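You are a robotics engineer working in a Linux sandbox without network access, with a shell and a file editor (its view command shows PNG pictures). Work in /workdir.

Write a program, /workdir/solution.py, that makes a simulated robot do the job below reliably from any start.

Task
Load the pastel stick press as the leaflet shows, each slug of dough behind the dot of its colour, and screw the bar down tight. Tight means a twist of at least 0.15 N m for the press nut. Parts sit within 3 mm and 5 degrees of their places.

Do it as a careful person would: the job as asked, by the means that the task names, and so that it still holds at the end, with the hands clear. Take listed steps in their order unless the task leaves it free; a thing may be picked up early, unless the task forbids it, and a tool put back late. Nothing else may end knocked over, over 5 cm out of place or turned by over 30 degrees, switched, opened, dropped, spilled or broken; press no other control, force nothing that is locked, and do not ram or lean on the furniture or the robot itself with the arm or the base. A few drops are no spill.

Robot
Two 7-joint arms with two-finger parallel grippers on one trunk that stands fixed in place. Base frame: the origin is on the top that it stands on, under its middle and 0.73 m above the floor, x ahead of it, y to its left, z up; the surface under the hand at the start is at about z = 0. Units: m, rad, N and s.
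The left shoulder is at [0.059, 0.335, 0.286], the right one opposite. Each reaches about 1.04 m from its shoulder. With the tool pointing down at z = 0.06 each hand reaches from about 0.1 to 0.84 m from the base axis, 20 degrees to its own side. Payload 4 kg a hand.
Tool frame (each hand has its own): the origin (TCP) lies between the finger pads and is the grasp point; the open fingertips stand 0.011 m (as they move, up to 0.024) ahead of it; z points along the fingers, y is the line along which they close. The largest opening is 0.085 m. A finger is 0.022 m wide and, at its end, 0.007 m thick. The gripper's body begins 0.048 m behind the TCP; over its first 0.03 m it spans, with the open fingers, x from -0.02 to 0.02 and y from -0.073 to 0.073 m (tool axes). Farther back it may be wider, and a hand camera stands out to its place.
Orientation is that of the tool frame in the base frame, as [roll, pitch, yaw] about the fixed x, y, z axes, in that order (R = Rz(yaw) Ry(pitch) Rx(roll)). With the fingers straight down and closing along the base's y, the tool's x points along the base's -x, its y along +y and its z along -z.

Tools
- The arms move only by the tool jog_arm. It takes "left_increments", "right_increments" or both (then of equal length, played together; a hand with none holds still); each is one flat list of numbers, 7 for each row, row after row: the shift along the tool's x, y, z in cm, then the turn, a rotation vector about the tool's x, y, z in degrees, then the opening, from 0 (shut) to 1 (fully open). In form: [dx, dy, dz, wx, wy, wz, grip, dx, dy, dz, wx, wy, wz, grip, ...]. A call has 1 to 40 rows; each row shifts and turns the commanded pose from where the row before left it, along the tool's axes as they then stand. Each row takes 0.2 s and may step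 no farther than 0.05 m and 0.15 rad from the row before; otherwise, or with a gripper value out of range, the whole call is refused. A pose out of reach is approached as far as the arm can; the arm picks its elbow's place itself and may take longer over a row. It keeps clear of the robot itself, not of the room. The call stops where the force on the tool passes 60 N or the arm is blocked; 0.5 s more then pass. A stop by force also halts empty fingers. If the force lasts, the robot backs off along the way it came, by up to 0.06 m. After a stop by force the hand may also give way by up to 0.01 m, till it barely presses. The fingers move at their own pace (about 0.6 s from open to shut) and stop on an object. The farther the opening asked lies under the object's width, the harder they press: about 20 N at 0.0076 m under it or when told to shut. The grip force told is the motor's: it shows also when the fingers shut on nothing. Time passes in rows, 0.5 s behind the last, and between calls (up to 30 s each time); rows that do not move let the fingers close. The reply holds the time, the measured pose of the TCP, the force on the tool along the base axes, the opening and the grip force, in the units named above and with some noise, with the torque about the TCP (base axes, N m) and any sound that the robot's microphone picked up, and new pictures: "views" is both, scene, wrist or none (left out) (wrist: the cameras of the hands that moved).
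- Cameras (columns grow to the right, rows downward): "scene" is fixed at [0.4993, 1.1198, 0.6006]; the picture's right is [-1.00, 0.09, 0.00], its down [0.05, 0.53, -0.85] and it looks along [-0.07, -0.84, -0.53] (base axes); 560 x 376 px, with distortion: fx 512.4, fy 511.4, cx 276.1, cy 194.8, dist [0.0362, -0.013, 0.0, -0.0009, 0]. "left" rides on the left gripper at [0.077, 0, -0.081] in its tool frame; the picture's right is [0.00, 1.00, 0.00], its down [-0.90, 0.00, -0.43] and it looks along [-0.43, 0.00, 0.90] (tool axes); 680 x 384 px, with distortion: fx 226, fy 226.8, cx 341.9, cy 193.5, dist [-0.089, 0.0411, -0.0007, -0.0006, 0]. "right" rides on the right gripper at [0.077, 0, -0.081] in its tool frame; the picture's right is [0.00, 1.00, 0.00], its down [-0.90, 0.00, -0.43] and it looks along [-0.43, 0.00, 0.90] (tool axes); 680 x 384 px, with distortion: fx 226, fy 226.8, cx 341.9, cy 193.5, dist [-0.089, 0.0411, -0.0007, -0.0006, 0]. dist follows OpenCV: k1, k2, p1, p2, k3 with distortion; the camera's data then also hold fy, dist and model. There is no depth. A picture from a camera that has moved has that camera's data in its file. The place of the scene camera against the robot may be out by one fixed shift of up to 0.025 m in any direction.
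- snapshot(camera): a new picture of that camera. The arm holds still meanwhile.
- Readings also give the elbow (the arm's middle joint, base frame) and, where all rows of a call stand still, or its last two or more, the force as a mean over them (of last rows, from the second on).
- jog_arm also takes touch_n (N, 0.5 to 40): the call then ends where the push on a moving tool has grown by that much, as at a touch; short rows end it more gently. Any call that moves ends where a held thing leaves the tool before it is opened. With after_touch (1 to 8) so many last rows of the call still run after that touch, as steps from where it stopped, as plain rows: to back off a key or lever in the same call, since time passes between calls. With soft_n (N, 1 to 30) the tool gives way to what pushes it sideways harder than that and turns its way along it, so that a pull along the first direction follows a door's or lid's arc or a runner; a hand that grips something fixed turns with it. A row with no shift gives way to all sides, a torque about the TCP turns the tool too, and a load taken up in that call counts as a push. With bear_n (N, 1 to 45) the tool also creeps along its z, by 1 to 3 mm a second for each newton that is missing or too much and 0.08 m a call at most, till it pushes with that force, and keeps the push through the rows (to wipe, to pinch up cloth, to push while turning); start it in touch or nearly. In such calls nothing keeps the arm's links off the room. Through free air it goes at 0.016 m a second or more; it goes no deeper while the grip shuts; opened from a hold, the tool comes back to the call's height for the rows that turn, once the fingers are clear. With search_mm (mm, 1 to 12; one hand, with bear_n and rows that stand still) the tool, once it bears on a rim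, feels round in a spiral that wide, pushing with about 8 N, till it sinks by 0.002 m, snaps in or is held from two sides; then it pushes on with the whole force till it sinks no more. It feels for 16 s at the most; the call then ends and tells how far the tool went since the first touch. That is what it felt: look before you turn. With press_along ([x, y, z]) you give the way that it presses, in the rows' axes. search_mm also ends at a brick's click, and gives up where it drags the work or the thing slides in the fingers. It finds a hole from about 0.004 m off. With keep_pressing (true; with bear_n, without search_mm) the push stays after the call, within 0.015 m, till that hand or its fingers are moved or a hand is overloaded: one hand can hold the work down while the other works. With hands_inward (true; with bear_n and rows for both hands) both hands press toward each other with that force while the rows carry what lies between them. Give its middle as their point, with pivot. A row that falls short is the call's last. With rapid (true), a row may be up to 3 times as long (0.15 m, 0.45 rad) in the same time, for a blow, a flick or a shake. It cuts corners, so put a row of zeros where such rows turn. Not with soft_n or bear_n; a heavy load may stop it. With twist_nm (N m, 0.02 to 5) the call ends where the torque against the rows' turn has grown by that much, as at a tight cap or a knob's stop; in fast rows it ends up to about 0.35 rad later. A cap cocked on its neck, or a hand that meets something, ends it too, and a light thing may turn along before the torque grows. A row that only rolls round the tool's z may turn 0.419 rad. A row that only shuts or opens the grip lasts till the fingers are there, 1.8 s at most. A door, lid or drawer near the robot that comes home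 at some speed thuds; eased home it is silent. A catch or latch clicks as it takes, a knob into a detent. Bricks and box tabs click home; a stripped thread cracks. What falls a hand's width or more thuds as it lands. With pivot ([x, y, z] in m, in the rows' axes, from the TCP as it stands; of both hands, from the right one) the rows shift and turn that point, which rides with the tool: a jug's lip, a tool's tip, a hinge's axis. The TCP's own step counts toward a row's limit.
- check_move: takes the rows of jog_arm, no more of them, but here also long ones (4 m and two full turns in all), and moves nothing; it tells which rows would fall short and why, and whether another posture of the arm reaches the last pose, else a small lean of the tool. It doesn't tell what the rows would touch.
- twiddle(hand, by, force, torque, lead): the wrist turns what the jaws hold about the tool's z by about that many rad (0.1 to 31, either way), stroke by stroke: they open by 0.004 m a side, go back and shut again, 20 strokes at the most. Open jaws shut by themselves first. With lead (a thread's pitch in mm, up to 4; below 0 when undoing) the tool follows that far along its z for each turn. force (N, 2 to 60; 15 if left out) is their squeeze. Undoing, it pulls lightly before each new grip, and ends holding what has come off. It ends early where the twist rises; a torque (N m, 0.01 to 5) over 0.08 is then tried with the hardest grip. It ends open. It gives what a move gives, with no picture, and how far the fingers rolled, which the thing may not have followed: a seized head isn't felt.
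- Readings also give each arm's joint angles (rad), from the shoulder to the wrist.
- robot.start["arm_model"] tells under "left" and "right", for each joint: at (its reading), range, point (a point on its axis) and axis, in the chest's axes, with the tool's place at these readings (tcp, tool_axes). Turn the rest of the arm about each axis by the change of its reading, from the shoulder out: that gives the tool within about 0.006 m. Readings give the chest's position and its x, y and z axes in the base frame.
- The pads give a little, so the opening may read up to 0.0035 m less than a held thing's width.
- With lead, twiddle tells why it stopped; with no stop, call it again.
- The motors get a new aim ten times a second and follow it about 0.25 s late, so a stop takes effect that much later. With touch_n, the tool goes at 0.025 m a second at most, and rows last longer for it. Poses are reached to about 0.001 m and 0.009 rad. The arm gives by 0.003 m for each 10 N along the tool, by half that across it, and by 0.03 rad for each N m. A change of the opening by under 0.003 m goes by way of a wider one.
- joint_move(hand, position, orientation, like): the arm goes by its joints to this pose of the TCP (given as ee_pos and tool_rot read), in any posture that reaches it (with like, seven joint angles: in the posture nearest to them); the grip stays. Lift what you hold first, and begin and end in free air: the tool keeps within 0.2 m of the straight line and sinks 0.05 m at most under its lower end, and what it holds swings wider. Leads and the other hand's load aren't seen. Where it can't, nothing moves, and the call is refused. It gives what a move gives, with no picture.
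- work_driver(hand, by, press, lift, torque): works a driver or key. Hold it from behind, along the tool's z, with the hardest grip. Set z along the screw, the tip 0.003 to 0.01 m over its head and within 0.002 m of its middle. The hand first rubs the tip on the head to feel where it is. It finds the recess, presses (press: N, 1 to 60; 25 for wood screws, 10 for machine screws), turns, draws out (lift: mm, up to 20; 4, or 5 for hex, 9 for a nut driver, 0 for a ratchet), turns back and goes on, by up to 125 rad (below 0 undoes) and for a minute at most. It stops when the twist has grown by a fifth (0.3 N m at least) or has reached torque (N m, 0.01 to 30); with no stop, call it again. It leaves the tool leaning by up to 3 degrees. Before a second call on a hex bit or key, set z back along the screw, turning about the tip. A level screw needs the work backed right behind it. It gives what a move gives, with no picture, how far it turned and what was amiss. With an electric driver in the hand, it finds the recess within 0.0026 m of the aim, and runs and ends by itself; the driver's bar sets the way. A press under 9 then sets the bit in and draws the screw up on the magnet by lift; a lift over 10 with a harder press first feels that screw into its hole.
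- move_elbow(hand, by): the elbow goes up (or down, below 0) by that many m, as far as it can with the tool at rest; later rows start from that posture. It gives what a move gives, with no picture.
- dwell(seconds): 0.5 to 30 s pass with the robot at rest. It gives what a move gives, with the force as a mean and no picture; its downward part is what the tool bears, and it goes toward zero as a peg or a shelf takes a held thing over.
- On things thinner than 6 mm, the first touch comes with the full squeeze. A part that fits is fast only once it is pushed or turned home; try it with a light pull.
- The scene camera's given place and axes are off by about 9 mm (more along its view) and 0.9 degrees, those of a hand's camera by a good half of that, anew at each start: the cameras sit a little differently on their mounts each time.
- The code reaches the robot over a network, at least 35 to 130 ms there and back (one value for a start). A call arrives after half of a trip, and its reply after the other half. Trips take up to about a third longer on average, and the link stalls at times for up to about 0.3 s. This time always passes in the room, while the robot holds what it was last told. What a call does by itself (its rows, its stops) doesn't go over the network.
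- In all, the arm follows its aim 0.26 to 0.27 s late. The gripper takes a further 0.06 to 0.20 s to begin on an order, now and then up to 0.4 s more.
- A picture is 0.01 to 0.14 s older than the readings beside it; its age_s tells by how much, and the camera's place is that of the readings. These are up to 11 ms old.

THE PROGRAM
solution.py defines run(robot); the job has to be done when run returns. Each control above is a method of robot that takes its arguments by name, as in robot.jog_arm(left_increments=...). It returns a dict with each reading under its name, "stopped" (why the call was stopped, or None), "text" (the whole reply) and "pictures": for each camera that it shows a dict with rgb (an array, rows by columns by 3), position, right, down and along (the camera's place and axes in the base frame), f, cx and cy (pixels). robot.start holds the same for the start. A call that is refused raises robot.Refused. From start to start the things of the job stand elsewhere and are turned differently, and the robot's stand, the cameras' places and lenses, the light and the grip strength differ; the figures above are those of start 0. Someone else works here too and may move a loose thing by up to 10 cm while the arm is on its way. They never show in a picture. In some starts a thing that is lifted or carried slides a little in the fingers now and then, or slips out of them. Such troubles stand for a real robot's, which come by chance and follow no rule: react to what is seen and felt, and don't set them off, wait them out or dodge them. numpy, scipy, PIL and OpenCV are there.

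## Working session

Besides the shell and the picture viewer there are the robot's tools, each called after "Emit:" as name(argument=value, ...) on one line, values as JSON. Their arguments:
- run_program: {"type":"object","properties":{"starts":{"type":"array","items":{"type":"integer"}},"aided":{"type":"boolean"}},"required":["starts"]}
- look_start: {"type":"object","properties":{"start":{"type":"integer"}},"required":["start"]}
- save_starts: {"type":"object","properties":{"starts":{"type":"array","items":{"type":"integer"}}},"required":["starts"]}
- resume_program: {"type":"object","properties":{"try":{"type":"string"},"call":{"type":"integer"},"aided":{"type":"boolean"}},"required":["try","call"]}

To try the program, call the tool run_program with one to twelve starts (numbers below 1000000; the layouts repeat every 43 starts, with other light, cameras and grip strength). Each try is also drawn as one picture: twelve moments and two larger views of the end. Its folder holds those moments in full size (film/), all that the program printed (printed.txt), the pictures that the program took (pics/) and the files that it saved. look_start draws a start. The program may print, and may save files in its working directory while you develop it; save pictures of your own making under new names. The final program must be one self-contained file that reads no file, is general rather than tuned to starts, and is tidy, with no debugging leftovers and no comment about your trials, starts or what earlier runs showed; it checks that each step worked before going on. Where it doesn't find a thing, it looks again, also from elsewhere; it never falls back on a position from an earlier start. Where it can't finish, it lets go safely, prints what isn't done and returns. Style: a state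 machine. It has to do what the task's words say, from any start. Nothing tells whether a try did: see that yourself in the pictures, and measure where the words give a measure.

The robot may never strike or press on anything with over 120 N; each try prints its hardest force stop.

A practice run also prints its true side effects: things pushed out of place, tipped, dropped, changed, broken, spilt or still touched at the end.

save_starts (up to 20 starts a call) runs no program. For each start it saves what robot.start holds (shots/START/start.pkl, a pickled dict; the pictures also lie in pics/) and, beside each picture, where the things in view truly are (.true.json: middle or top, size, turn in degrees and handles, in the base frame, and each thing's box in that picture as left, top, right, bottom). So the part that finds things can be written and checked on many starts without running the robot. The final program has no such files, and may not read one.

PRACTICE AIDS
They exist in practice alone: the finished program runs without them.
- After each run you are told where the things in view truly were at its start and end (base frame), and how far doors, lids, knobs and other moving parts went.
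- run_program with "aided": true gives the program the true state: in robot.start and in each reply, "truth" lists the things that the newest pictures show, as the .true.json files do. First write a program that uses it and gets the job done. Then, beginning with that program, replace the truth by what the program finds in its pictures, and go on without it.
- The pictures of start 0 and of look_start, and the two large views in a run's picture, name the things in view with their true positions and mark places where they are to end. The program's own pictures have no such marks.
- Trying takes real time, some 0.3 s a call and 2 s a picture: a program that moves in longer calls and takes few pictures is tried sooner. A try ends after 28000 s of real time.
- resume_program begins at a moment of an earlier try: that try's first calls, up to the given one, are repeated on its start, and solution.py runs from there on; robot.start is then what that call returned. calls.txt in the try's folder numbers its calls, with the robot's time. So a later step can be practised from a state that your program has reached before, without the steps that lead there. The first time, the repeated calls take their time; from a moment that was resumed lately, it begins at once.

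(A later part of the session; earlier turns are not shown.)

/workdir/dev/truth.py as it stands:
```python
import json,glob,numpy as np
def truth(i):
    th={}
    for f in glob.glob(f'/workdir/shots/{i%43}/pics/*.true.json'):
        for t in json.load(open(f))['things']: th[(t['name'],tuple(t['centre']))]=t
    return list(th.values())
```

View /workdir/tmp/a.png

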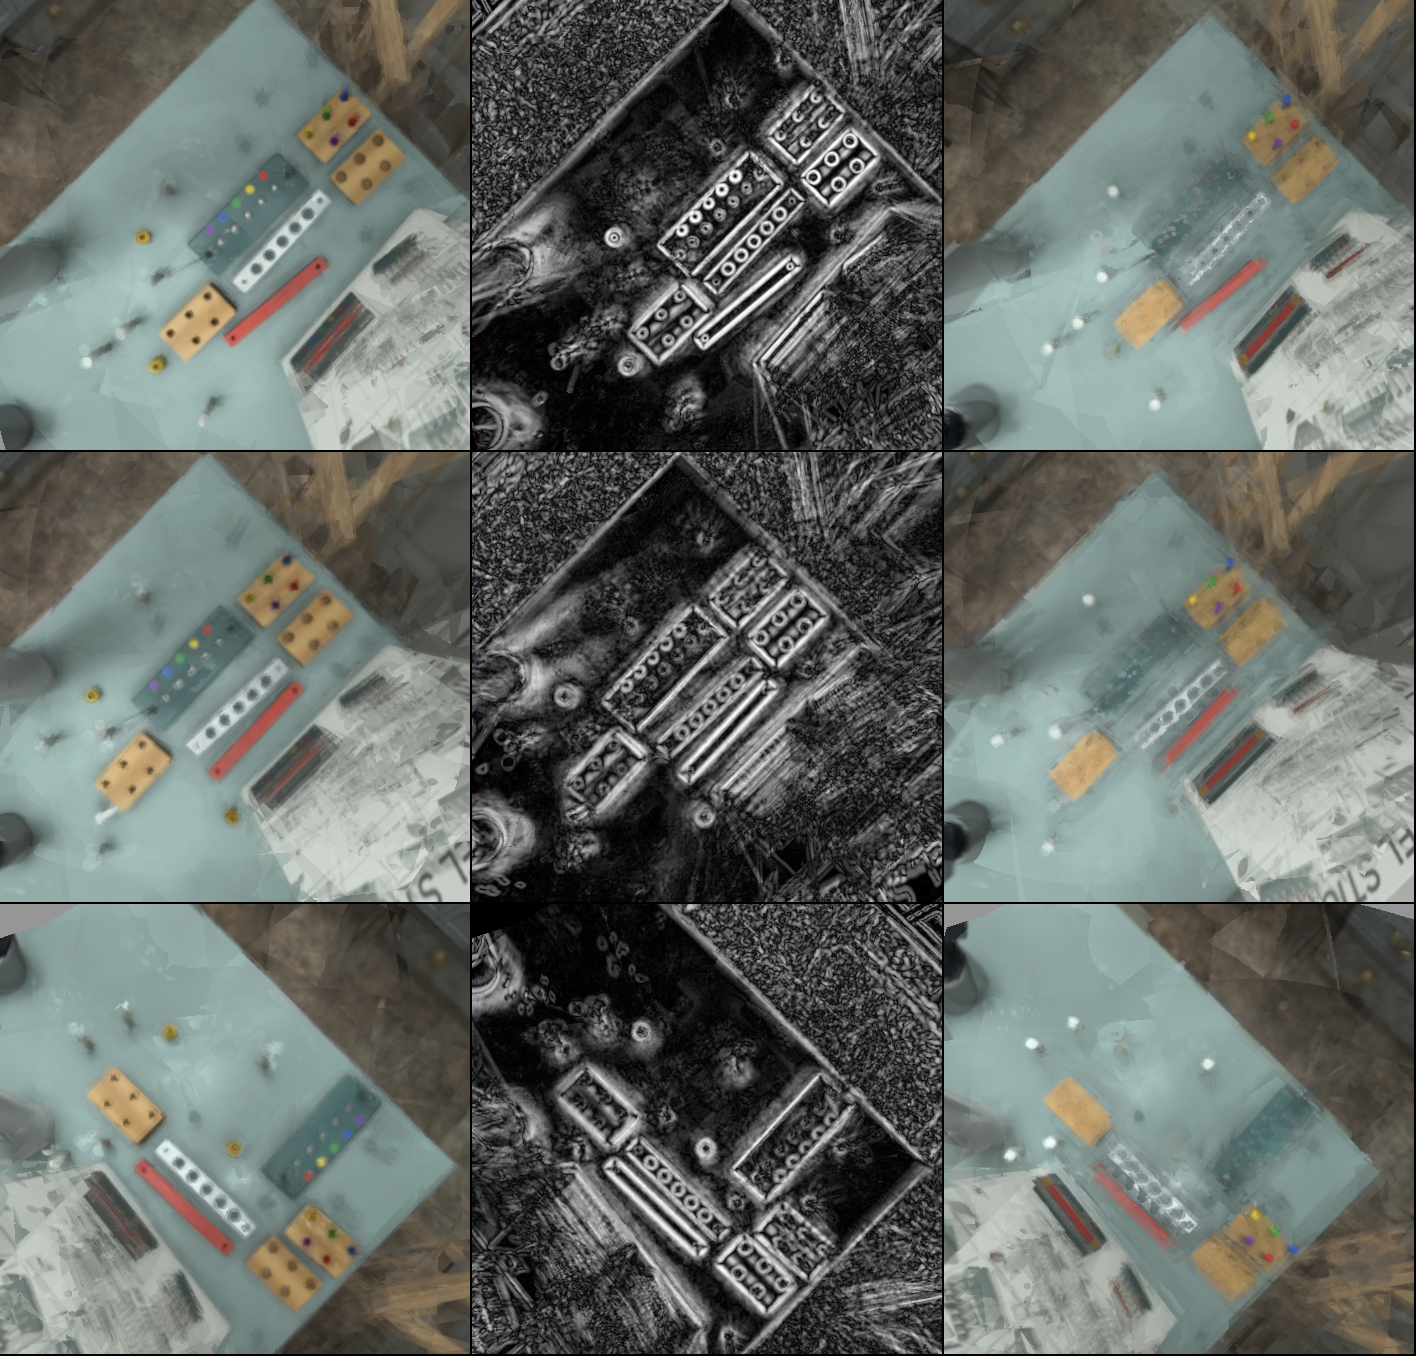

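View /workdir/tmp/b.png

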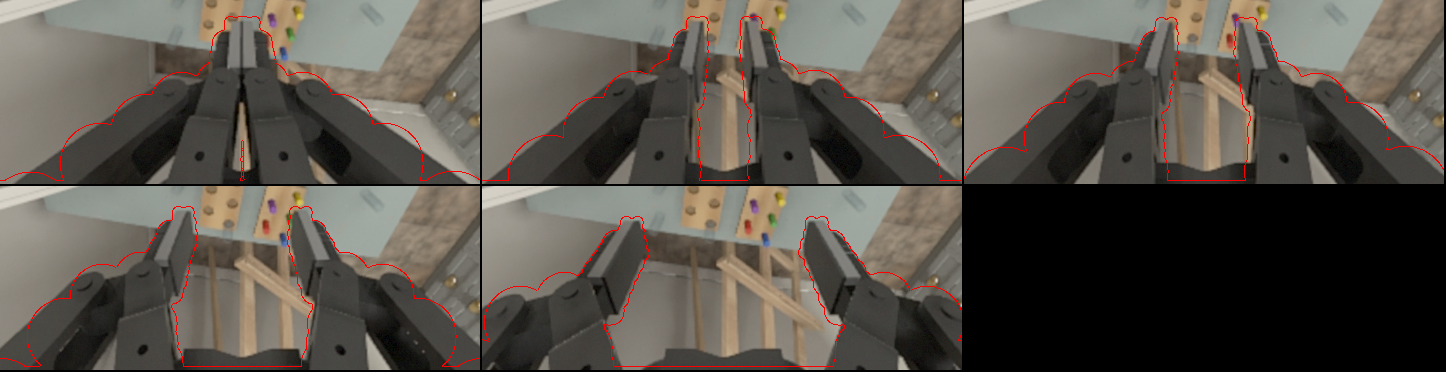

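```bash
cd /workdir && ls -la . dev dev/src tmp && ls runs 2>/dev/null | head -80
```

```text
.:
total 60
drwxr-xr-x  8 agent agent  4096 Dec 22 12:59 .
drwxr-xr-x 22 root  root   4096 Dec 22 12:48 ..
drwxr-xr-x  3 agent agent  4096 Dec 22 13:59 dev
drwxr-xr-x  2 agent agent  4096 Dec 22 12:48 pics
drwxr-xr-x 40 agent agent  4096 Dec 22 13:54 runs
drwxr-xr-x 47 agent agent  4096 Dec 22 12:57 shots
-rw-r--r--  1 agent agent 20299 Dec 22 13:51 solution.py
drwxr-xr-x  3 agent agent  4096 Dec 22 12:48 start0
drwxr-xr-x  2 agent agent  4096 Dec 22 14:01 tmp

dev:
total 44
drwxr-xr-x 3 agent agent 4096 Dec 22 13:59 .
drwxr-xr-x 8 agent agent 4096 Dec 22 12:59 ..
-rw-r--r-- 1 agent agent 1061 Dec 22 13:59 data.py
-rw-r--r-- 1 agent agent 1457 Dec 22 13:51 harness.py
-rw-r--r-- 1 agent agent 1718 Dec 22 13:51 lib.py
-rw-r--r-- 1 agent agent 4998 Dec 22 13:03 measure.py
-rw-r--r-- 1 agent agent 2773 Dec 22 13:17 mini.py
-rw-r--r-- 1 agent agent  807 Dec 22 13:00 mont.py
drwxr-xr-x 2 agent agent 4096 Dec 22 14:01 src
-rw-r--r-- 1 agent agent  233 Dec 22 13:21 truth.py

dev/src:
total 40
drwxr-xr-x 2 agent agent 4096 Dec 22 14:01 .
drwxr-xr-x 3 agent agent 4096 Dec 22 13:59 ..
-rw-r--r-- 1 agent agent  580 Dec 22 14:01 00_head.py
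-rw-r--r-- 1 agent agent 3019 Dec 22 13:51 10_geometry.py
-rw-r--r-- 1 agent agent 6616 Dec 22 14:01 12_shapes.py
-rw-r--r-- 1 agent agent 5520 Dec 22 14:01 15_camera.py
-rw-r--r-- 1 agent agent 7306 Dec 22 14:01 20_arm.py

tmp:
total 8540
drwxr-xr-x 2 agent agent    4096 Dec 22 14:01 .
drwxr-xr-x 8 agent agent    4096 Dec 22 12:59 ..
-rw-r--r-- 1 agent agent 3216775 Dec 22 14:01 a.png
-rw-r--r-- 1 agent agent  643280 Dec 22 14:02 b.png
-rw-r--r-- 1 agent agent    2856 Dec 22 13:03 ba.py
-rw-r--r-- 1 agent agent 4806369 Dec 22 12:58 c.png
-rw-r--r-- 1 agent agent    4666 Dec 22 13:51 exp.py
-rw-r--r-- 1 agent agent    4467 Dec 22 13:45 exp_carry.py
-rw-r--r-- 1 agent agent     926 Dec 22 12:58 geo.py
-rw-r--r-- 1 agent agent     735 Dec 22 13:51 hand.py
-rw-r--r-- 1 agent agent     805 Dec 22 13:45 integ.py
-rw-r--r-- 1 agent agent    2334 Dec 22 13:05 m2.py
-rw-r--r-- 1 agent agent    1105 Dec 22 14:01 o.py
-rw-r--r-- 1 agent agent     835 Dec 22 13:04 q.pkl
-rw-r--r-- 1 agent agent     666 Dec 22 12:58 s2.py
-rw-r--r-- 1 agent agent    1399 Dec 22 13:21 s3.py
-rw-r--r-- 1 agent agent     791 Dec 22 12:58 stats.py
-rw-r--r-- 1 agent agent     280 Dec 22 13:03 x.npy
004_start0
005_start0
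006_start0
007_start0
008_start0
009_start0
010_start0
011_start0
012_start1
012_start2
013_start1
013_start11
013_start13
013_start16
013_start18
013_start2
013_start20
013_start25
013_start3
013_start36
013_start39
013_start7
014_start11
014_start3
015_start0
016_start0
017_start24
017_start25
017_start43
017_start44
017_start48
017_start50
017_start58
017_start61
017_start63
017_start75
017_start78
017_start82
```

```bash
cd /workdir && cat dev/src/00_head.py dev/src/10_geometry.py dev/src/12_shapes.py
```

```text
"""Loads the pastel stick press as its leaflet shows and screws the bar down.

Order: mould tubes on the studs, guide plate, slugs behind their dots, rammers, bar, nuts.
Lengths are in mm and angles in rad, except where the robot's controls are called.
"""
from dataclasses import dataclass, field, replace
from functools import cached_property, lru_cache

import cv2
import numpy as np
from scipy import ndimage
from scipy.spatial.transform import Rotation

PI = np.pi
DEG = PI / 180
UP = np.array([0.0, 0.0, 1.0])


class Trouble(Exception):
    """A step did not work out."""


# ---------------------------------------------------------------- geometry

def vec(*values):
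    return np.array(values, float)


def norm(v):
    return np.linalg.norm(v, axis=-1)


def unit(v):
    return v / np.maximum(norm(v), 1e-9)[..., None]


def wrap(angle, period=2 * PI):
    return (angle + period / 2) % period - period / 2


def heading(angle):
    return np.stack([np.cos(angle), np.sin(angle), np.zeros_like(angle)], -1)


def bearing(v):
    return np.arctan2(v[..., 1], v[..., 0])


def at_height(point, z):
    return vec(point[0], point[1], z)


def turn(rotvec):
    return cv2.Rodrigues(np.asarray(rotvec, float))[0]


def turn_of(matrix):
    return Rotation.from_matrix(matrix).as_rotvec()


def yawed(angle):
    return turn(UP * angle)


def turn_between(a, b):
    """The shortest turn that takes direction a to direction b."""
    axis = np.cross(a, b)
    return unit(axis) * np.arctan2(norm(axis), a @ b)


TOOL_DOWN = np.diag([-1.0, 1.0, -1.0])


def tool_axes(yaw, pitch=0.0):
    """The tool facing yaw with its camera behind it; pitch swings the fingers forward."""
    return yawed(yaw) @ turn(vec(0, -pitch, 0)) @ TOOL_DOWN


def lean_and_yaw(axes):
    lean = turn_between(-UP, axes[:, 2])
    return lean, bearing(-(turn(-lean) @ axes)[:, 0])


@dataclass(frozen=True)
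class Pose:
    at: np.ndarray
    axes: np.ndarray

    def __matmul__(self, other):
        return Pose(self.outer(other.at), self.axes @ other.axes)

    def outer(self, points):
        return points @ self.axes.T + self.at

    def inner(self, points):
        return (points - self.at) @ self.axes

    def inverse(self):
        return Pose(-self.at @ self.axes, self.axes.T)

    def shifted(self, by):
        return Pose(self.at + by, self.axes)

    def toward(self, other, share):
        return Pose(self.at + share * (other.at - self.at),
                    self.axes @ turn(share * turn_of(self.axes.T @ other.axes)))

    def angle_to(self, other):
        return norm(turn_of(self.axes.T @ other.axes))


def level_pose(x, y, z=0.0, yaw=0.0):
    return Pose(vec(x, y, z), yawed(yaw))


def straight(start, end, step=45.0, swing=0.14):
    """Poses along the straight way from start (left out) to end."""
    count = int(max(1, np.ceil(norm(end.at - start.at) / step), np.ceil(start.angle_to(end) / swing)))
    return [start.toward(end, (i + 1) / count) for i in range(count)]

def paced(start, path, pace=44.0, ease=1.0):
    """Poses along the path, one to a row: speeding up to pace, and slowing down to ease at the end."""
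    poses = [start, *path]
    effort = np.cumsum([0] + [max(norm(b.at - a.at), 320 * a.angle_to(b)) + 1e-6 for a, b in zip(poses, poses[1:])])
    rows, done = [], 0.0
    while True:
        done += min(pace, 12 + done, max(ease, (effort[-1] - done) / 2))
        if done >= effort[-1]:
            return rows + [poses[-1]]
        mark = np.interp(done, effort, range(len(poses)))
        rows.append(poses[int(mark)].toward(poses[int(mark) + 1], mark % 1))


# ---------------------------------------------------------------- the things and their shapes

def block(length, width, low, high, x=0.0, y=0.0):
    return x, y, length / 2, width / 2, 0.0, low, high


def rod(radius, low, high, x=0.0, y=0.0):
    return x, y, 0.0, 0.0, radius, low, high


def ring_edge(x, y, z, radius):
    angles = np.linspace(0, 2 * PI, 12 + 2 * int(radius / 1.5), endpoint=False)
    return np.c_[vec(x, y, z) + radius * heading(angles), heading(angles + PI / 2)]


def line_edge(a, b):
    count = int(np.clip(norm(b - a) / 4, 2, 36))
    shares = (np.arange(count)[:, None] + 0.5) / count
    return np.c_[a + shares * (b - a), np.tile(unit(b - a), (count, 1))]


class Shape:
    """Blocks and rods along the z axis, with rings (x, y, z, radius) for holes and marks."""

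    def __init__(self, name, solids, rings=(), clear=False):
        self.name, self.solids, self.rings, self.clear = name, np.array(solids), rings, clear
        self.height = self.solids[:, 6].max()
        self.length, self.width = 2 * (self.solids[:, 2:4] + self.solids[:, 4:5]).max(0)
        self.round = not self.solids[:, 2].any()
        self.extent = norm(vec(self.length, self.width, self.height)) / 2

    def distance(self, points):
        """From each point to the surface, below zero inside."""
        x, y, half_x, half_y, radius, low, high = self.solids.T
        dx, dy = np.abs(points[..., :1] - x) - half_x, np.abs(points[..., 1:2] - y) - half_y
        side = np.hypot(np.maximum(dx, 0), np.maximum(dy, 0)) + np.minimum(np.maximum(dx, dy), 0) - radius
        end = np.maximum(low - points[..., 2:], points[..., 2:] - high)
        return (np.hypot(np.maximum(side, 0), np.maximum(end, 0)) + np.minimum(np.maximum(side, end), 0)).min(-1)

    @cached_property
    def creases(self):
        edges = [ring_edge(*ring) for ring in self.rings]
        for x, y, half_x, half_y, radius, low, high in self.solids:
            for z in (low, high) if high - low > 5 else (high,):
                corners = vec(x, y, z) + np.array([(1, 1, 0), (-1, 1, 0), (-1, -1, 0), (1, -1, 0)]) * (half_x, half_y, 0)
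                edges += [ring_edge(x, y, z, radius)] if radius else map(line_edge, corners, np.roll(corners, -1, 0))
        return np.vstack(edges)

    def edges(self, eye):
        """Points (first three columns) and directions of all creases, and of the rods' sides as seen from eye."""
        edges = [self.creases]
        for x, y, _, _, radius, low, high in self.solids[self.solids[:, 4] > 0]:
            sight = eye - vec(x, y, eye[2])
            spread = np.arccos(radius / max(norm(sight), radius))
            for side, ends in ((-1, (high, low)), (1, (low, high))):
                foot = vec(x, y, 0) + radius * heading(bearing(sight) + side * spread)
                edges.append(line_edge(foot + UP * ends[0], foot + UP * ends[1]))
        return np.vstack(edges)

    @cached_property
    def balls(self):
        """Balls (x, y, z, radius) that roughly fill the shape."""
        spans = [np.linspace(4 - size / 2, size / 2 - 4, 1 + 2 * int(size / 14 + 0.5))
                 for size in (self.length, self.width, self.height)]
        points = np.stack(np.meshgrid(*spans), -1).reshape(-1, 3) + UP * self.height / 2
        depth = -self.distance(points)
        return np.c_[points, depth][depth > 0]


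PITCH, POST_X, DOT_Y = 38.0, 112.0, -33.0
SLOTS = PITCH * np.arange(-2, 3)
POSTS = (-POST_X, POST_X)
DECK, STUD_TOP, COLLAR_TOP, POST_TOP = 16.0, 22.0, 46.0, 134.0
LEAFLET_LEAN = 25 * DEG

BASE = Shape("press base",
             [block(260, 90, 0, DECK)] + [rod(8, DECK, COLLAR_TOP, x) for x in POSTS]
             + [rod(3.8, COLLAR_TOP, POST_TOP, x) for x in POSTS],
             [(x, DOT_Y, DECK + 0.2, 8.5) for x in SLOTS])
PLATE = Shape("guide plate", [block(256, 36, 0, 10)],
              [(x, 0, 10, 11.8) for x in SLOTS] + [(x, 0, 10, 4.6) for x in POSTS])
BAR = Shape("bar", [block(256, 26, 0, 14)], [(x, 0, 14, 4.6) for x in POSTS])
TUBE = Shape("tube", [rod(11.3, 0, 60)], [(0, 0, 60, 8.3)], clear=True)
SLUG = Shape("slug", [rod(7.4, 0, 40)])
RAMMER = Shape("rammer", [rod(7.4, 0, 28), rod(10.8, 28, 44)])
NUT = Shape("nut", [rod(14.8, 0, 12)], [(0, 0, 12, 4.6)])
LEAFLET = Shape("leaflet", [block(420, 297, -3, 0, y=148.5)])


@dataclass(eq=False)
class Thing:
    shape: Shape
    pose: Pose
    colour: str = ""
    score: float = 0.0

    def __str__(self):
        return f"{self.colour} {self.shape.name}".strip()

    @property
    def middle(self):
        return self.pose.outer(vec(*self.shape.solids[0, :2], self.shape.height / 2))

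    @property
    def axis(self):
        return self.pose.axes[:, 2]

    @property
    def upright(self):
        return self.axis[2] > np.cos(10 * DEG)

    def distance(self, points):
        return self.shape.distance(self.pose.inner(points))

    def hides(self, points, eye):
        """Which of the points it covers, seen from eye."""
        if self.shape.clear:
            return np.zeros(points.shape[:-1], bool)
        way, gone = unit(eye - points), 1.5
        for _ in range(14):
            room = self.distance(points + way * np.minimum(gone, norm(eye - points))[..., None])
            gone = gone + np.where(room < -0.05, 0, np.maximum(room, 0) + 1.0)
        return room < -0.05


FULL_GAP = 85.4


def fingertip(gap):
    """How far the fingertips stand ahead of the TCP."""
    return np.interp(gap, [0, 12, 26, 38, 52, 68, 85], [24.0, 24.4, 24.1, 22.8, 20.8, 17.0, 11.0])


@lru_cache(maxsize=None)
def hand_balls(gap):
    """Balls (x, y, z, radius) in the tool frame that fill the hand, from the fingertips to the wrist."""
    y, tip = gap / 2, fingertip(gap)
    knuckle = vec(59 + 5 * np.sin(gap / 30), -67 - 0.28 * gap, 9)
    finger = [(x, y + 3.7, tip - back, 3.7) for x in (-7.5, -2.5, 2.5, 7.5) for back in np.arange(3.7, 40, 6.5)]
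    finger += [(x, y + out, tip - 1, 1) for x in (-10, -3.5, 3.5, 10) for out in (1, 6.5)]
    finger += [(x, y + 9.5, tip - back, 4) for x in (-4, 4) for back in np.arange(10, 42, 6)]
    for share in np.linspace(0, 1, 5):
        finger += [(x, *(vec(y + 22, tip - 50, 9) * (1 - share) + share * knuckle)) for x in (-7, 7)]
        finger += [(x, *(vec(y + 8, tip - 47, 7) * (1 - share) + share * vec(13, -84, 7))) for x in (-13, 0, 13)]
    body = [(0, 0, -68, 18), (0, 22, -86, 21), (0, -22, -86, 21), (-40, 0, -102, 25), (80, 0, -101, 21), (52, 0, -115, 12)]
    body += [(0, 0, z, 45) for z in range(-135, -330, -35)] + [(60, side, -158, 27) for side in (-25, 0, 25)]
    return np.vstack([finger, np.array(finger) * (1, -1, 1, 1), body])
```

```bash
cd /workdir && cat dev/src/15_camera.py dev/src/20_arm.py dev/harness.py dev/lib.py dev/data.py
```

```text
# ---------------------------------------------------------------- the cameras

CAMERA_TILT = np.arcsin(0.43)
CAMERA_MOUNT = Pose(vec(77, 0, -81.2), np.array([[0, -np.cos(CAMERA_TILT), -np.sin(CAMERA_TILT)],
                                                 [1, 0, 0],
                                                 [0, -np.sin(CAMERA_TILT), np.cos(CAMERA_TILT)]]))
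BENCH_TONE = np.float32([0.0, -0.15, -0.02])


@dataclass(eq=False)
class Lens:
    """What is learnt about how a camera sits on its mount."""
    error: np.ndarray = field(default_factory=lambda: np.zeros(9))   # shift, turn (mrad), f, cx, cy


class View:
    """A picture and the place it was taken from."""

    def __init__(self, picture, lens, tool=None, gap=None):
        self.rgb, self.lens, self.tool, self.gap = picture["rgb"], lens, tool, gap
        self.focal = vec(picture["f"], picture.get("fy", picture["f"]))
        self.centre = vec(picture["cx"], picture["cy"])
        self.distortion = vec(*picture.get("dist", np.zeros(5)))
        if tool is None:
            axes = np.array([picture["right"], picture["down"], picture["along"]]).T
            self.nominal = Pose(1000 * vec(*picture["position"]), axes)
        else:
            self.nominal = tool @ CAMERA_MOUNT

    @property
    def eye(self):
        return self.nominal @ Pose(self.lens.error[:3], turn(self.lens.error[3:6] / 1000))

    def pixels(self, points):
        """Where points show in the picture; far outside it if they lie behind the camera."""
        local = self.eye.inner(points)
        depth = np.maximum(local[..., 2], 1.0)
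        x, y = np.clip(local[..., 0] / depth, -4, 4), np.clip(local[..., 1] / depth, -4, 4)
        k1, k2, p1, p2, k3 = self.distortion
        r = x * x + y * y
        scale = 1 + r * (k1 + r * (k2 + r * k3))
        scale = np.where(r > 1.5, np.maximum(scale, 0.9), scale)
        bent = np.stack([x * scale + 2 * p1 * x * y + p2 * (r + 2 * x * x),
                         y * scale + 2 * p2 * x * y + p1 * (r + 2 * y * y)], -1)
        return bent * (self.focal + self.lens.error[6]) + self.centre + self.lens.error[7:]

    def on_plane(self, pixels, z):
        """The points at height z that show at these pixels."""
        bent = (np.asarray(pixels, float) - self.centre - self.lens.error[7:]) / (self.focal + self.lens.error[6])
        flat = cv2.undistortPoints(bent.reshape(-1, 1, 2), np.eye(3), self.distortion).reshape(-1, 2)
        eye = self.eye
        rays = np.c_[flat, np.ones(len(flat))] @ eye.axes.T
        return eye.at + rays * ((z - eye.at[2]) / np.minimum(rays[:, 2:], -1e-3))

    @cached_property
    def open(self):
        """1 where the picture shows the room, 0 at its border and where the hand's own fingers are."""
        mask = np.zeros(self.rgb.shape[:2], np.float32)
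        mask[3:-3, 3:-3] = 1
        if self.tool is not None:
            balls = hand_balls(round(self.gap))
            balls = balls[balls[:, 2] > -62]
            self.blot(mask, self.tool.outer(balls[:, :3]), balls[:, 3] + 1.5)
        return mask

    def blot(self, mask, centres, radii):
        sizes = radii * self.focal[0] / np.maximum(self.eye.inner(centres)[:, 2], 25)
        for pixel, size in zip(self.pixels(centres), sizes):
            cv2.circle(mask, tuple(np.rint(pixel).astype(int).tolist()), int(size + 1.5), 0, -1)

    @cached_property
    def tones(self):
        """Lightness, redness and blueness as logarithms, with the bench's own colour at BENCH_TONE."""
        red, green, blue = np.moveaxis(np.log(cv2.GaussianBlur(self.rgb.astype(np.float32), (0, 0), 0.7) + 8), -1, 0)
        tones = np.dstack([(red + green + blue) / 3, red - green, blue - green])
        plain = tones[::4, ::4][(self.open[::4, ::4] > 0) & (np.abs(tones[::4, ::4, 0] - 4.8) < 0.6)]
        if len(plain) > 100:
            greenest = plain[np.argsort(plain[:, 1])][len(plain) // 10:len(plain) // 3]
            tones -= np.median(greenest, 0) - BENCH_TONE
        return tones

    @cached_property
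    def grain(self):
        """The direction across the edge at each pixel, as cosine and sine of twice its angle, whatever the contrast."""
        level = np.log(cv2.GaussianBlur(self.rgb.astype(np.float32), (0, 0), 0.8) + 25)
        dx, dy = (cv2.Scharr(level, -1, *order, scale=1 / 32) for order in ((1, 0), (0, 1)))
        power = (dx * dx + dy * dy).mean(-1)
        floor = 3 * np.percentile(power[::3, ::3], 30) + 0.004 ** 2 + 0.25 * cv2.GaussianBlur(power, (0, 0), 2)
        return np.dstack([(dx * dx - dy * dy).mean(-1), 2 * (dx * dy).mean(-1)]) * (self.open / (power + floor))[..., None]

    def edge_match(self, points, directions):
        """For each point, from -1 to 1: how well the picture has an edge there along its direction."""
        pixels = self.pixels(points)
        dx, dy = np.moveaxis(unit(self.pixels(points + directions) - pixels), -1, 0)
        grain = sample(self.grain, pixels)
        return grain[..., 0] * (dy * dy - dx * dx) - grain[..., 1] * 2 * dx * dy, sample(self.open, pixels)


def sample(image, pixels, outside=0.0):
    """The image's values at pixels of any shape."""
    shape = pixels.shape[:-1]
    flat = pixels.reshape(-1, 2).astype(np.float32)
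    padded = np.zeros((-(-max(len(flat), 1) // 512) * 512, 2), np.float32)
    padded[:len(flat)] = flat
    values = cv2.remap(image, padded.reshape(-1, 512, 2), None, cv2.INTER_LINEAR, borderValue=(outside,) * 4)
    return values.reshape(len(padded), -1)[:len(flat)].reshape(shape + image.shape[2:])



# ---------------------------------------------------------------- the arms

UPPER_ARM, FOREARM, WRIST_TO_TCP = 421.0, 314.3, 309.5
REACH_MIN, REACH_MAX = 255.0, 724.0       # shoulder to wrist
SWING_RADIUS = 265.0                      # the wrist passes its own shoulder at least this far off
ROLL_MARGIN = 20 * DEG                    # kept from the ends of the last joint


class Arm:
    """One arm: its readings, the pose it was last told, and what it can reach."""

    def __init__(self, link, name):
        self.link, self.name = link, name
        model = link.robot.start["arm_model"][name]
        chest = vec(*link.robot.start["chest position"])
        self.shoulder = 1000 * (chest + vec(*model["point"][0][:2], model["point"][1][2]))
        self.mirror = -np.sign(model["axis"][0][2])
        self.aim = self.pose
        self.opening = self.gap
        self.lens = Lens()

    def reading(self, key):
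        return self.link.readings[f"{self.name}_{key}"]

    @property
    def pose(self):
        return Pose(1000 * vec(*self.reading("ee_pos")),
                    Rotation.from_euler("xyz", self.reading("tool_rot")).as_matrix())

    @property
    def gap(self):
        return 1000 * self.reading("finger_gap")

    # -- reach

    @staticmethod
    def wrist(pose):
        return pose.at - WRIST_TO_TCP * pose.axes[:, 2]

    def elbow(self, pose):
        """Where the elbow is when it stands upright over the line to the wrist."""
        span = self.wrist(pose) - self.shoulder
        length = np.clip(norm(span), 150.0, UPPER_ARM + FOREARM - 0.1)
        along = (length ** 2 + UPPER_ARM ** 2 - FOREARM ** 2) / (2 * length)
        ahead = unit(span)
        return self.shoulder + along * ahead + np.sqrt(UPPER_ARM ** 2 - along ** 2) * unit(UP - ahead[2] * ahead)

    def posture(self, pose):
        """The joint angles that reach pose with the elbow upright."""
        wrist, elbow = self.wrist(pose), self.elbow(pose)
        azimuth = bearing(wrist - self.shoulder)
        upper, fore = (np.arctan2(v @ heading(azimuth), v[2]) for v in (elbow - self.shoulder, wrist - elbow))
        fore = upper + (fore - upper) % (2 * PI)
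        rest = (yawed(azimuth) @ turn(vec(0, fore, 0))).T @ pose.axes
        twist = wrap(np.arctan2(rest[1, 2], rest[0, 2]), PI)
        rest = yawed(-twist) @ rest
        bend = np.arctan2(rest[0, 2], rest[2, 2])
        roll = bearing((turn(vec(0, -bend, 0)) @ rest)[:, 0])
        m = self.mirror
        return vec(-m * azimuth, upper, 0, fore - upper, -m * twist, bend, m * wrap(roll - PI))

    def reaches(self, pose):
        if not REACH_MIN <= norm(self.wrist(pose) - self.shoulder) <= REACH_MAX:
            return False
        joints = np.abs(self.posture(pose))
        return joints[1] < 2.1 and joints[4] < 1.25 and joints[5] < 1.95 and joints[6] < PI - ROLL_MARGIN

    def swing(self, start, end):
        """Poses from start to end that pass round the shoulder and keep off the last joint's stop."""
        ends = []
        for pose in (start, end):
            wrist = self.wrist(pose) - self.shoulder
            lean, yaw = lean_and_yaw(pose.axes)
            roll = -self.mirror * self.posture(pose)[6]
            facing = roll + wrap(yaw - bearing(wrist) - PI - roll)
            ends.append(np.r_[wrist, yawed(-bearing(wrist)) @ lean, facing, min(norm(wrist[:2]), SWING_RADIUS)])
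        fine = []
        for share in np.linspace(0, 1, 41)[1:-1]:
            mix = ends[0] + share * (ends[1] - ends[0])
            azimuth = bearing(mix[:3])
            wrist = heading(azimuth) * max(norm(mix[:2]), mix[7]) + UP * mix[2]
            axes = yawed(azimuth) @ turn(mix[3:6]) @ tool_axes(mix[6] + PI)
            fine.append(Pose(self.shoulder + wrist + WRIST_TO_TCP * axes[:, 2], axes))
        fine = [start] + fine + [end]
        effort = np.cumsum([0] + [max(norm(b.at - a.at) / 44, a.angle_to(b) / 0.135) + 1e-6
                                  for a, b in zip(fine, fine[1:])])
        marks = np.interp(np.linspace(0, effort[-1], int(np.ceil(effort[-1])) + 1)[1:-1], effort, range(len(fine)))
        return [fine[int(m)].toward(fine[int(m) + 1], m % 1) for m in marks] + [end]

    # -- moves

    def rows(self, path):
        rows, last = [], self.aim
        for goal in path:
            for pose in straight(last, goal, 49.0, 0.148):
                step = last.inverse() @ pose
                grip = np.clip(self.opening / FULL_GAP, 0, 1)
                rows.append((pose, [*(step.at / 10), *(turn_of(step.axes) / DEG), grip]))
                last = pose
        return rows

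    def increments(self, rows):
        return {f"{self.name}_increments": [float(value) for _, row in rows for value in row]}

    def follow(self, path, look=False, **options):
        """Moves along the poses. Gives whether a touch ended the move; any other stop is a Trouble."""
        rows = self.rows(path)
        for first in range(0, len(rows), 40):
            batch = rows[first:first + 40]
            views = "wrist" if look and first + 40 >= len(rows) else "none"
            reply = self.link.call("jog_arm", views=views, **self.increments(batch), **options)
            short = [text for key, text in reply.items() if "out of reach" in key]
            if reply["stopped"] and "as was asked" in reply["stopped"]:
                way = unit(batch[-1][0].at - self.aim.at)
                self.aim = self.aim.shifted(way * ((self.pose.at - self.aim.at) @ way))
                return True
            if reply["stopped"] or short:
                self.aim = self.pose
                raise Trouble(f"the {self.name} arm stopped: {reply['stopped'] or short[0]}")
            self.aim = batch[-1][0]
        return False

    def move(self, pose, step=45.0, **options):
        return self.follow(straight(self.aim, pose, step), **options)

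    def set_opening(self, gap):
        self.opening = gap
        self.follow([self.aim] * 2)

    def view(self):
        """The picture that came with the last move, or a new one."""
        if self.name not in self.link.pictures:
            self.link.call("snapshot", camera=self.name)
        return View(self.link.pictures[self.name], self.lens, self.pose, self.gap)

    def straighten(self):
        """Brings the elbow back upright if it has wandered; the hand must be in free air."""
        wanted = self.posture(self.aim)
        off = np.abs(wanted - self.reading("joint angles"))
        if norm(1000 * vec(*self.reading("elbow")) - self.elbow(self.aim)) < 70 and off.max() < 0.6:
            return
        try:
            self.link.call("joint_move", hand=self.name, position=list(self.aim.at / 1000), like=list(wanted),
                           orientation=list(Rotation.from_matrix(self.aim.axes).as_euler("xyz")))
            self.aim = self.pose
        except self.link.robot.Refused:
            pass


class Link:
    """The robot's controls, with the newest readings and pictures."""

    def __init__(self, robot):
        self.robot = robot
        self.readings = dict(robot.start)
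        self.pictures = robot.start["pictures"]

    def call(self, control, **arguments):
        reply = getattr(self.robot, control)(**arguments)
        self.readings.update(reply)
        self.pictures = reply["pictures"]
        return reply



# ======== development harness (not part of the final program)
import pickle as _pickle, time as _time, traceback as _tb
_LOG = open('log.txt', 'w')
def P(*a): print(*a, file=_LOG, flush=True)
class _Rec:
    def __init__(s, robot):
        s.r = robot; s.Refused = robot.Refused; s.start = robot.start; s.f = open('rec.pkl', 'wb'); s.n = 0
        s.truth = robot.start.get('truth'); s.t0 = _time.time(); s.clock = 0
        s.save('start', {}, robot.start)
    def save(s, name, kw, r):
        if isinstance(r, dict):
            r = dict(r); r['pictures'] = {c: dict(p, rgb=cv2.imencode('.png', p['rgb'])[1]) for c, p in r['pictures'].items()}
        _pickle.dump((name, kw, r), s.f); s.f.flush()
        if s.f.tell() > 35e6: s.k = getattr(s, 'k', 0) + 1; s.f = open(f'rec{s.k}.pkl', 'wb')
    def __getattr__(s, name):
        if name == 'k': raise AttributeError
        def call(**kw):
            try: r = getattr(s.r, name)(**kw)
            except s.Refused as e:
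                s.save(name, kw, str(e)); P('REFUSED', name, e); raise
            s.n += 1; s.save(name, kw, r); s.truth = r.get('truth', s.truth); s.clock = r.get('clock', s.clock)
            odd = [l for l in r['text'].split('\n') if not l.startswith(('left_', 'right_', 'clock', 'chest', 'left joints', 'right joints', 'every row')) and 'as was asked' not in l and l and l != 'taken']
            if odd: P(f'  [{s.n} {name}]', odd)
            return r
        return call
import glob,pickle,sys,time,os
sys.path.insert(0,'/workdir/dev')
for _f in sorted(glob.glob('/workdir/dev/src/*.py')): exec(compile(open(_f).read(),_f,'exec'),globals())
from truth import truth
np.set_printoptions(suppress=True,linewidth=200,precision=2)
def shot(i): return pickle.load(open(f'/workdir/shots/{i}/start.pkl','rb'))
def records(d):
    d=glob.glob(f'/workdir/runs/{d}')[0];last={}
    for f in sorted(glob.glob(d+'/rec*.pkl'),key=lambda s:(len(s),s)):
        f=open(f,'rb')
        while True:
            try:
                name,kw,r=pickle.load(f)
                if isinstance(r,dict): r={**last,**r};last={k:v for k,v in r.items() if k.startswith(('left_','right_','clock'))}
                yield name,kw,r
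            except (EOFError,pickle.UnpicklingError): break
def decode(p): return dict(p,rgb=cv2.imdecode(p['rgb'],1)) if p['rgb'].ndim==1 else p
def tool_of(r,n): return Pose(1000*vec(*r[n+'_ee_pos']),Rotation.from_euler('xyz',r[n+'_tool_rot']).as_matrix())
def views_of(r,lenses):
    return [View(decode(p),lenses.setdefault(n,Lens()),*(() if n=='scene' else (tool_of(r,n),1000*r[n+'_finger_gap']))) for n,p in r['pictures'].items()]
def tile(ims,cols,out='/workdir/tmp/a.png',labels=None):
    ims=[np.ascontiguousarray((np.dstack([i]*3) if i.ndim==2 else i).clip(0,255).astype(np.uint8)) for i in ims]
    for i,l in zip(ims,labels or []): cv2.putText(i,str(l),(2,12),0,.42,(255,255,0),1)
    h=max(i.shape[0] for i in ims);w=max(i.shape[1] for i in ims)
    ims=[cv2.copyMakeBorder(i,0,h-i.shape[0]+2,0,w-i.shape[1]+2,0) for i in ims]
    while len(ims)%cols: ims.append(ims[0]*0)
    cv2.imwrite(out,np.vstack([np.hstack(ims[i:i+cols]) for i in range(0,len(ims),cols)])[...,::-1])
from lib import *
SETS=[f'013_start{s}' for s in(2,3,11,13,16,36)]+[f'017_start{s}' for s in(44,50,61,63,25,82,24,48,58,75,78,43)]
class D:
    def __init__(s,name):
        s.name=name;s.lenses={};s.all=[];log=open(f'/workdir/runs/{name}/log.txt').read().split('\n')
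        nb,np_=[int([l for l in log if l.startswith(k)][0].split()[-1]) for k in('# base views','# parts')]
        for i,(n,kw,r) in enumerate(records(name)):
            if i==0:
                s.start=r;s.T=r['truth'];b=[t for t in s.T if 'base' in t['name']][0];s.B=level_pose(*(1000*vec(*b['centre'][:2])),0,b['yaw']*DEG);s.arm='left' if s.B.at[1]>0 else 'right'
            for c,v in zip(r['pictures'],views_of(r,s.lenses)): v.n=i;v.cam=c;v.truth=r.get('truth');s.all.append(v)
        s.first=[v for v in s.all if v.n==0];m=[v for v in s.all if v.cam==s.arm and v.n]
        s.survey=[v for v in m if v.n<=nb][:12];s.base=[v for v in m if nb<v.n<=np_];s.close=[v for v in m if v.n>np_]
    def true(s,k,T=None): return np.array([t['centre'] for t in T or s.T if k in t['name']])*1000
```

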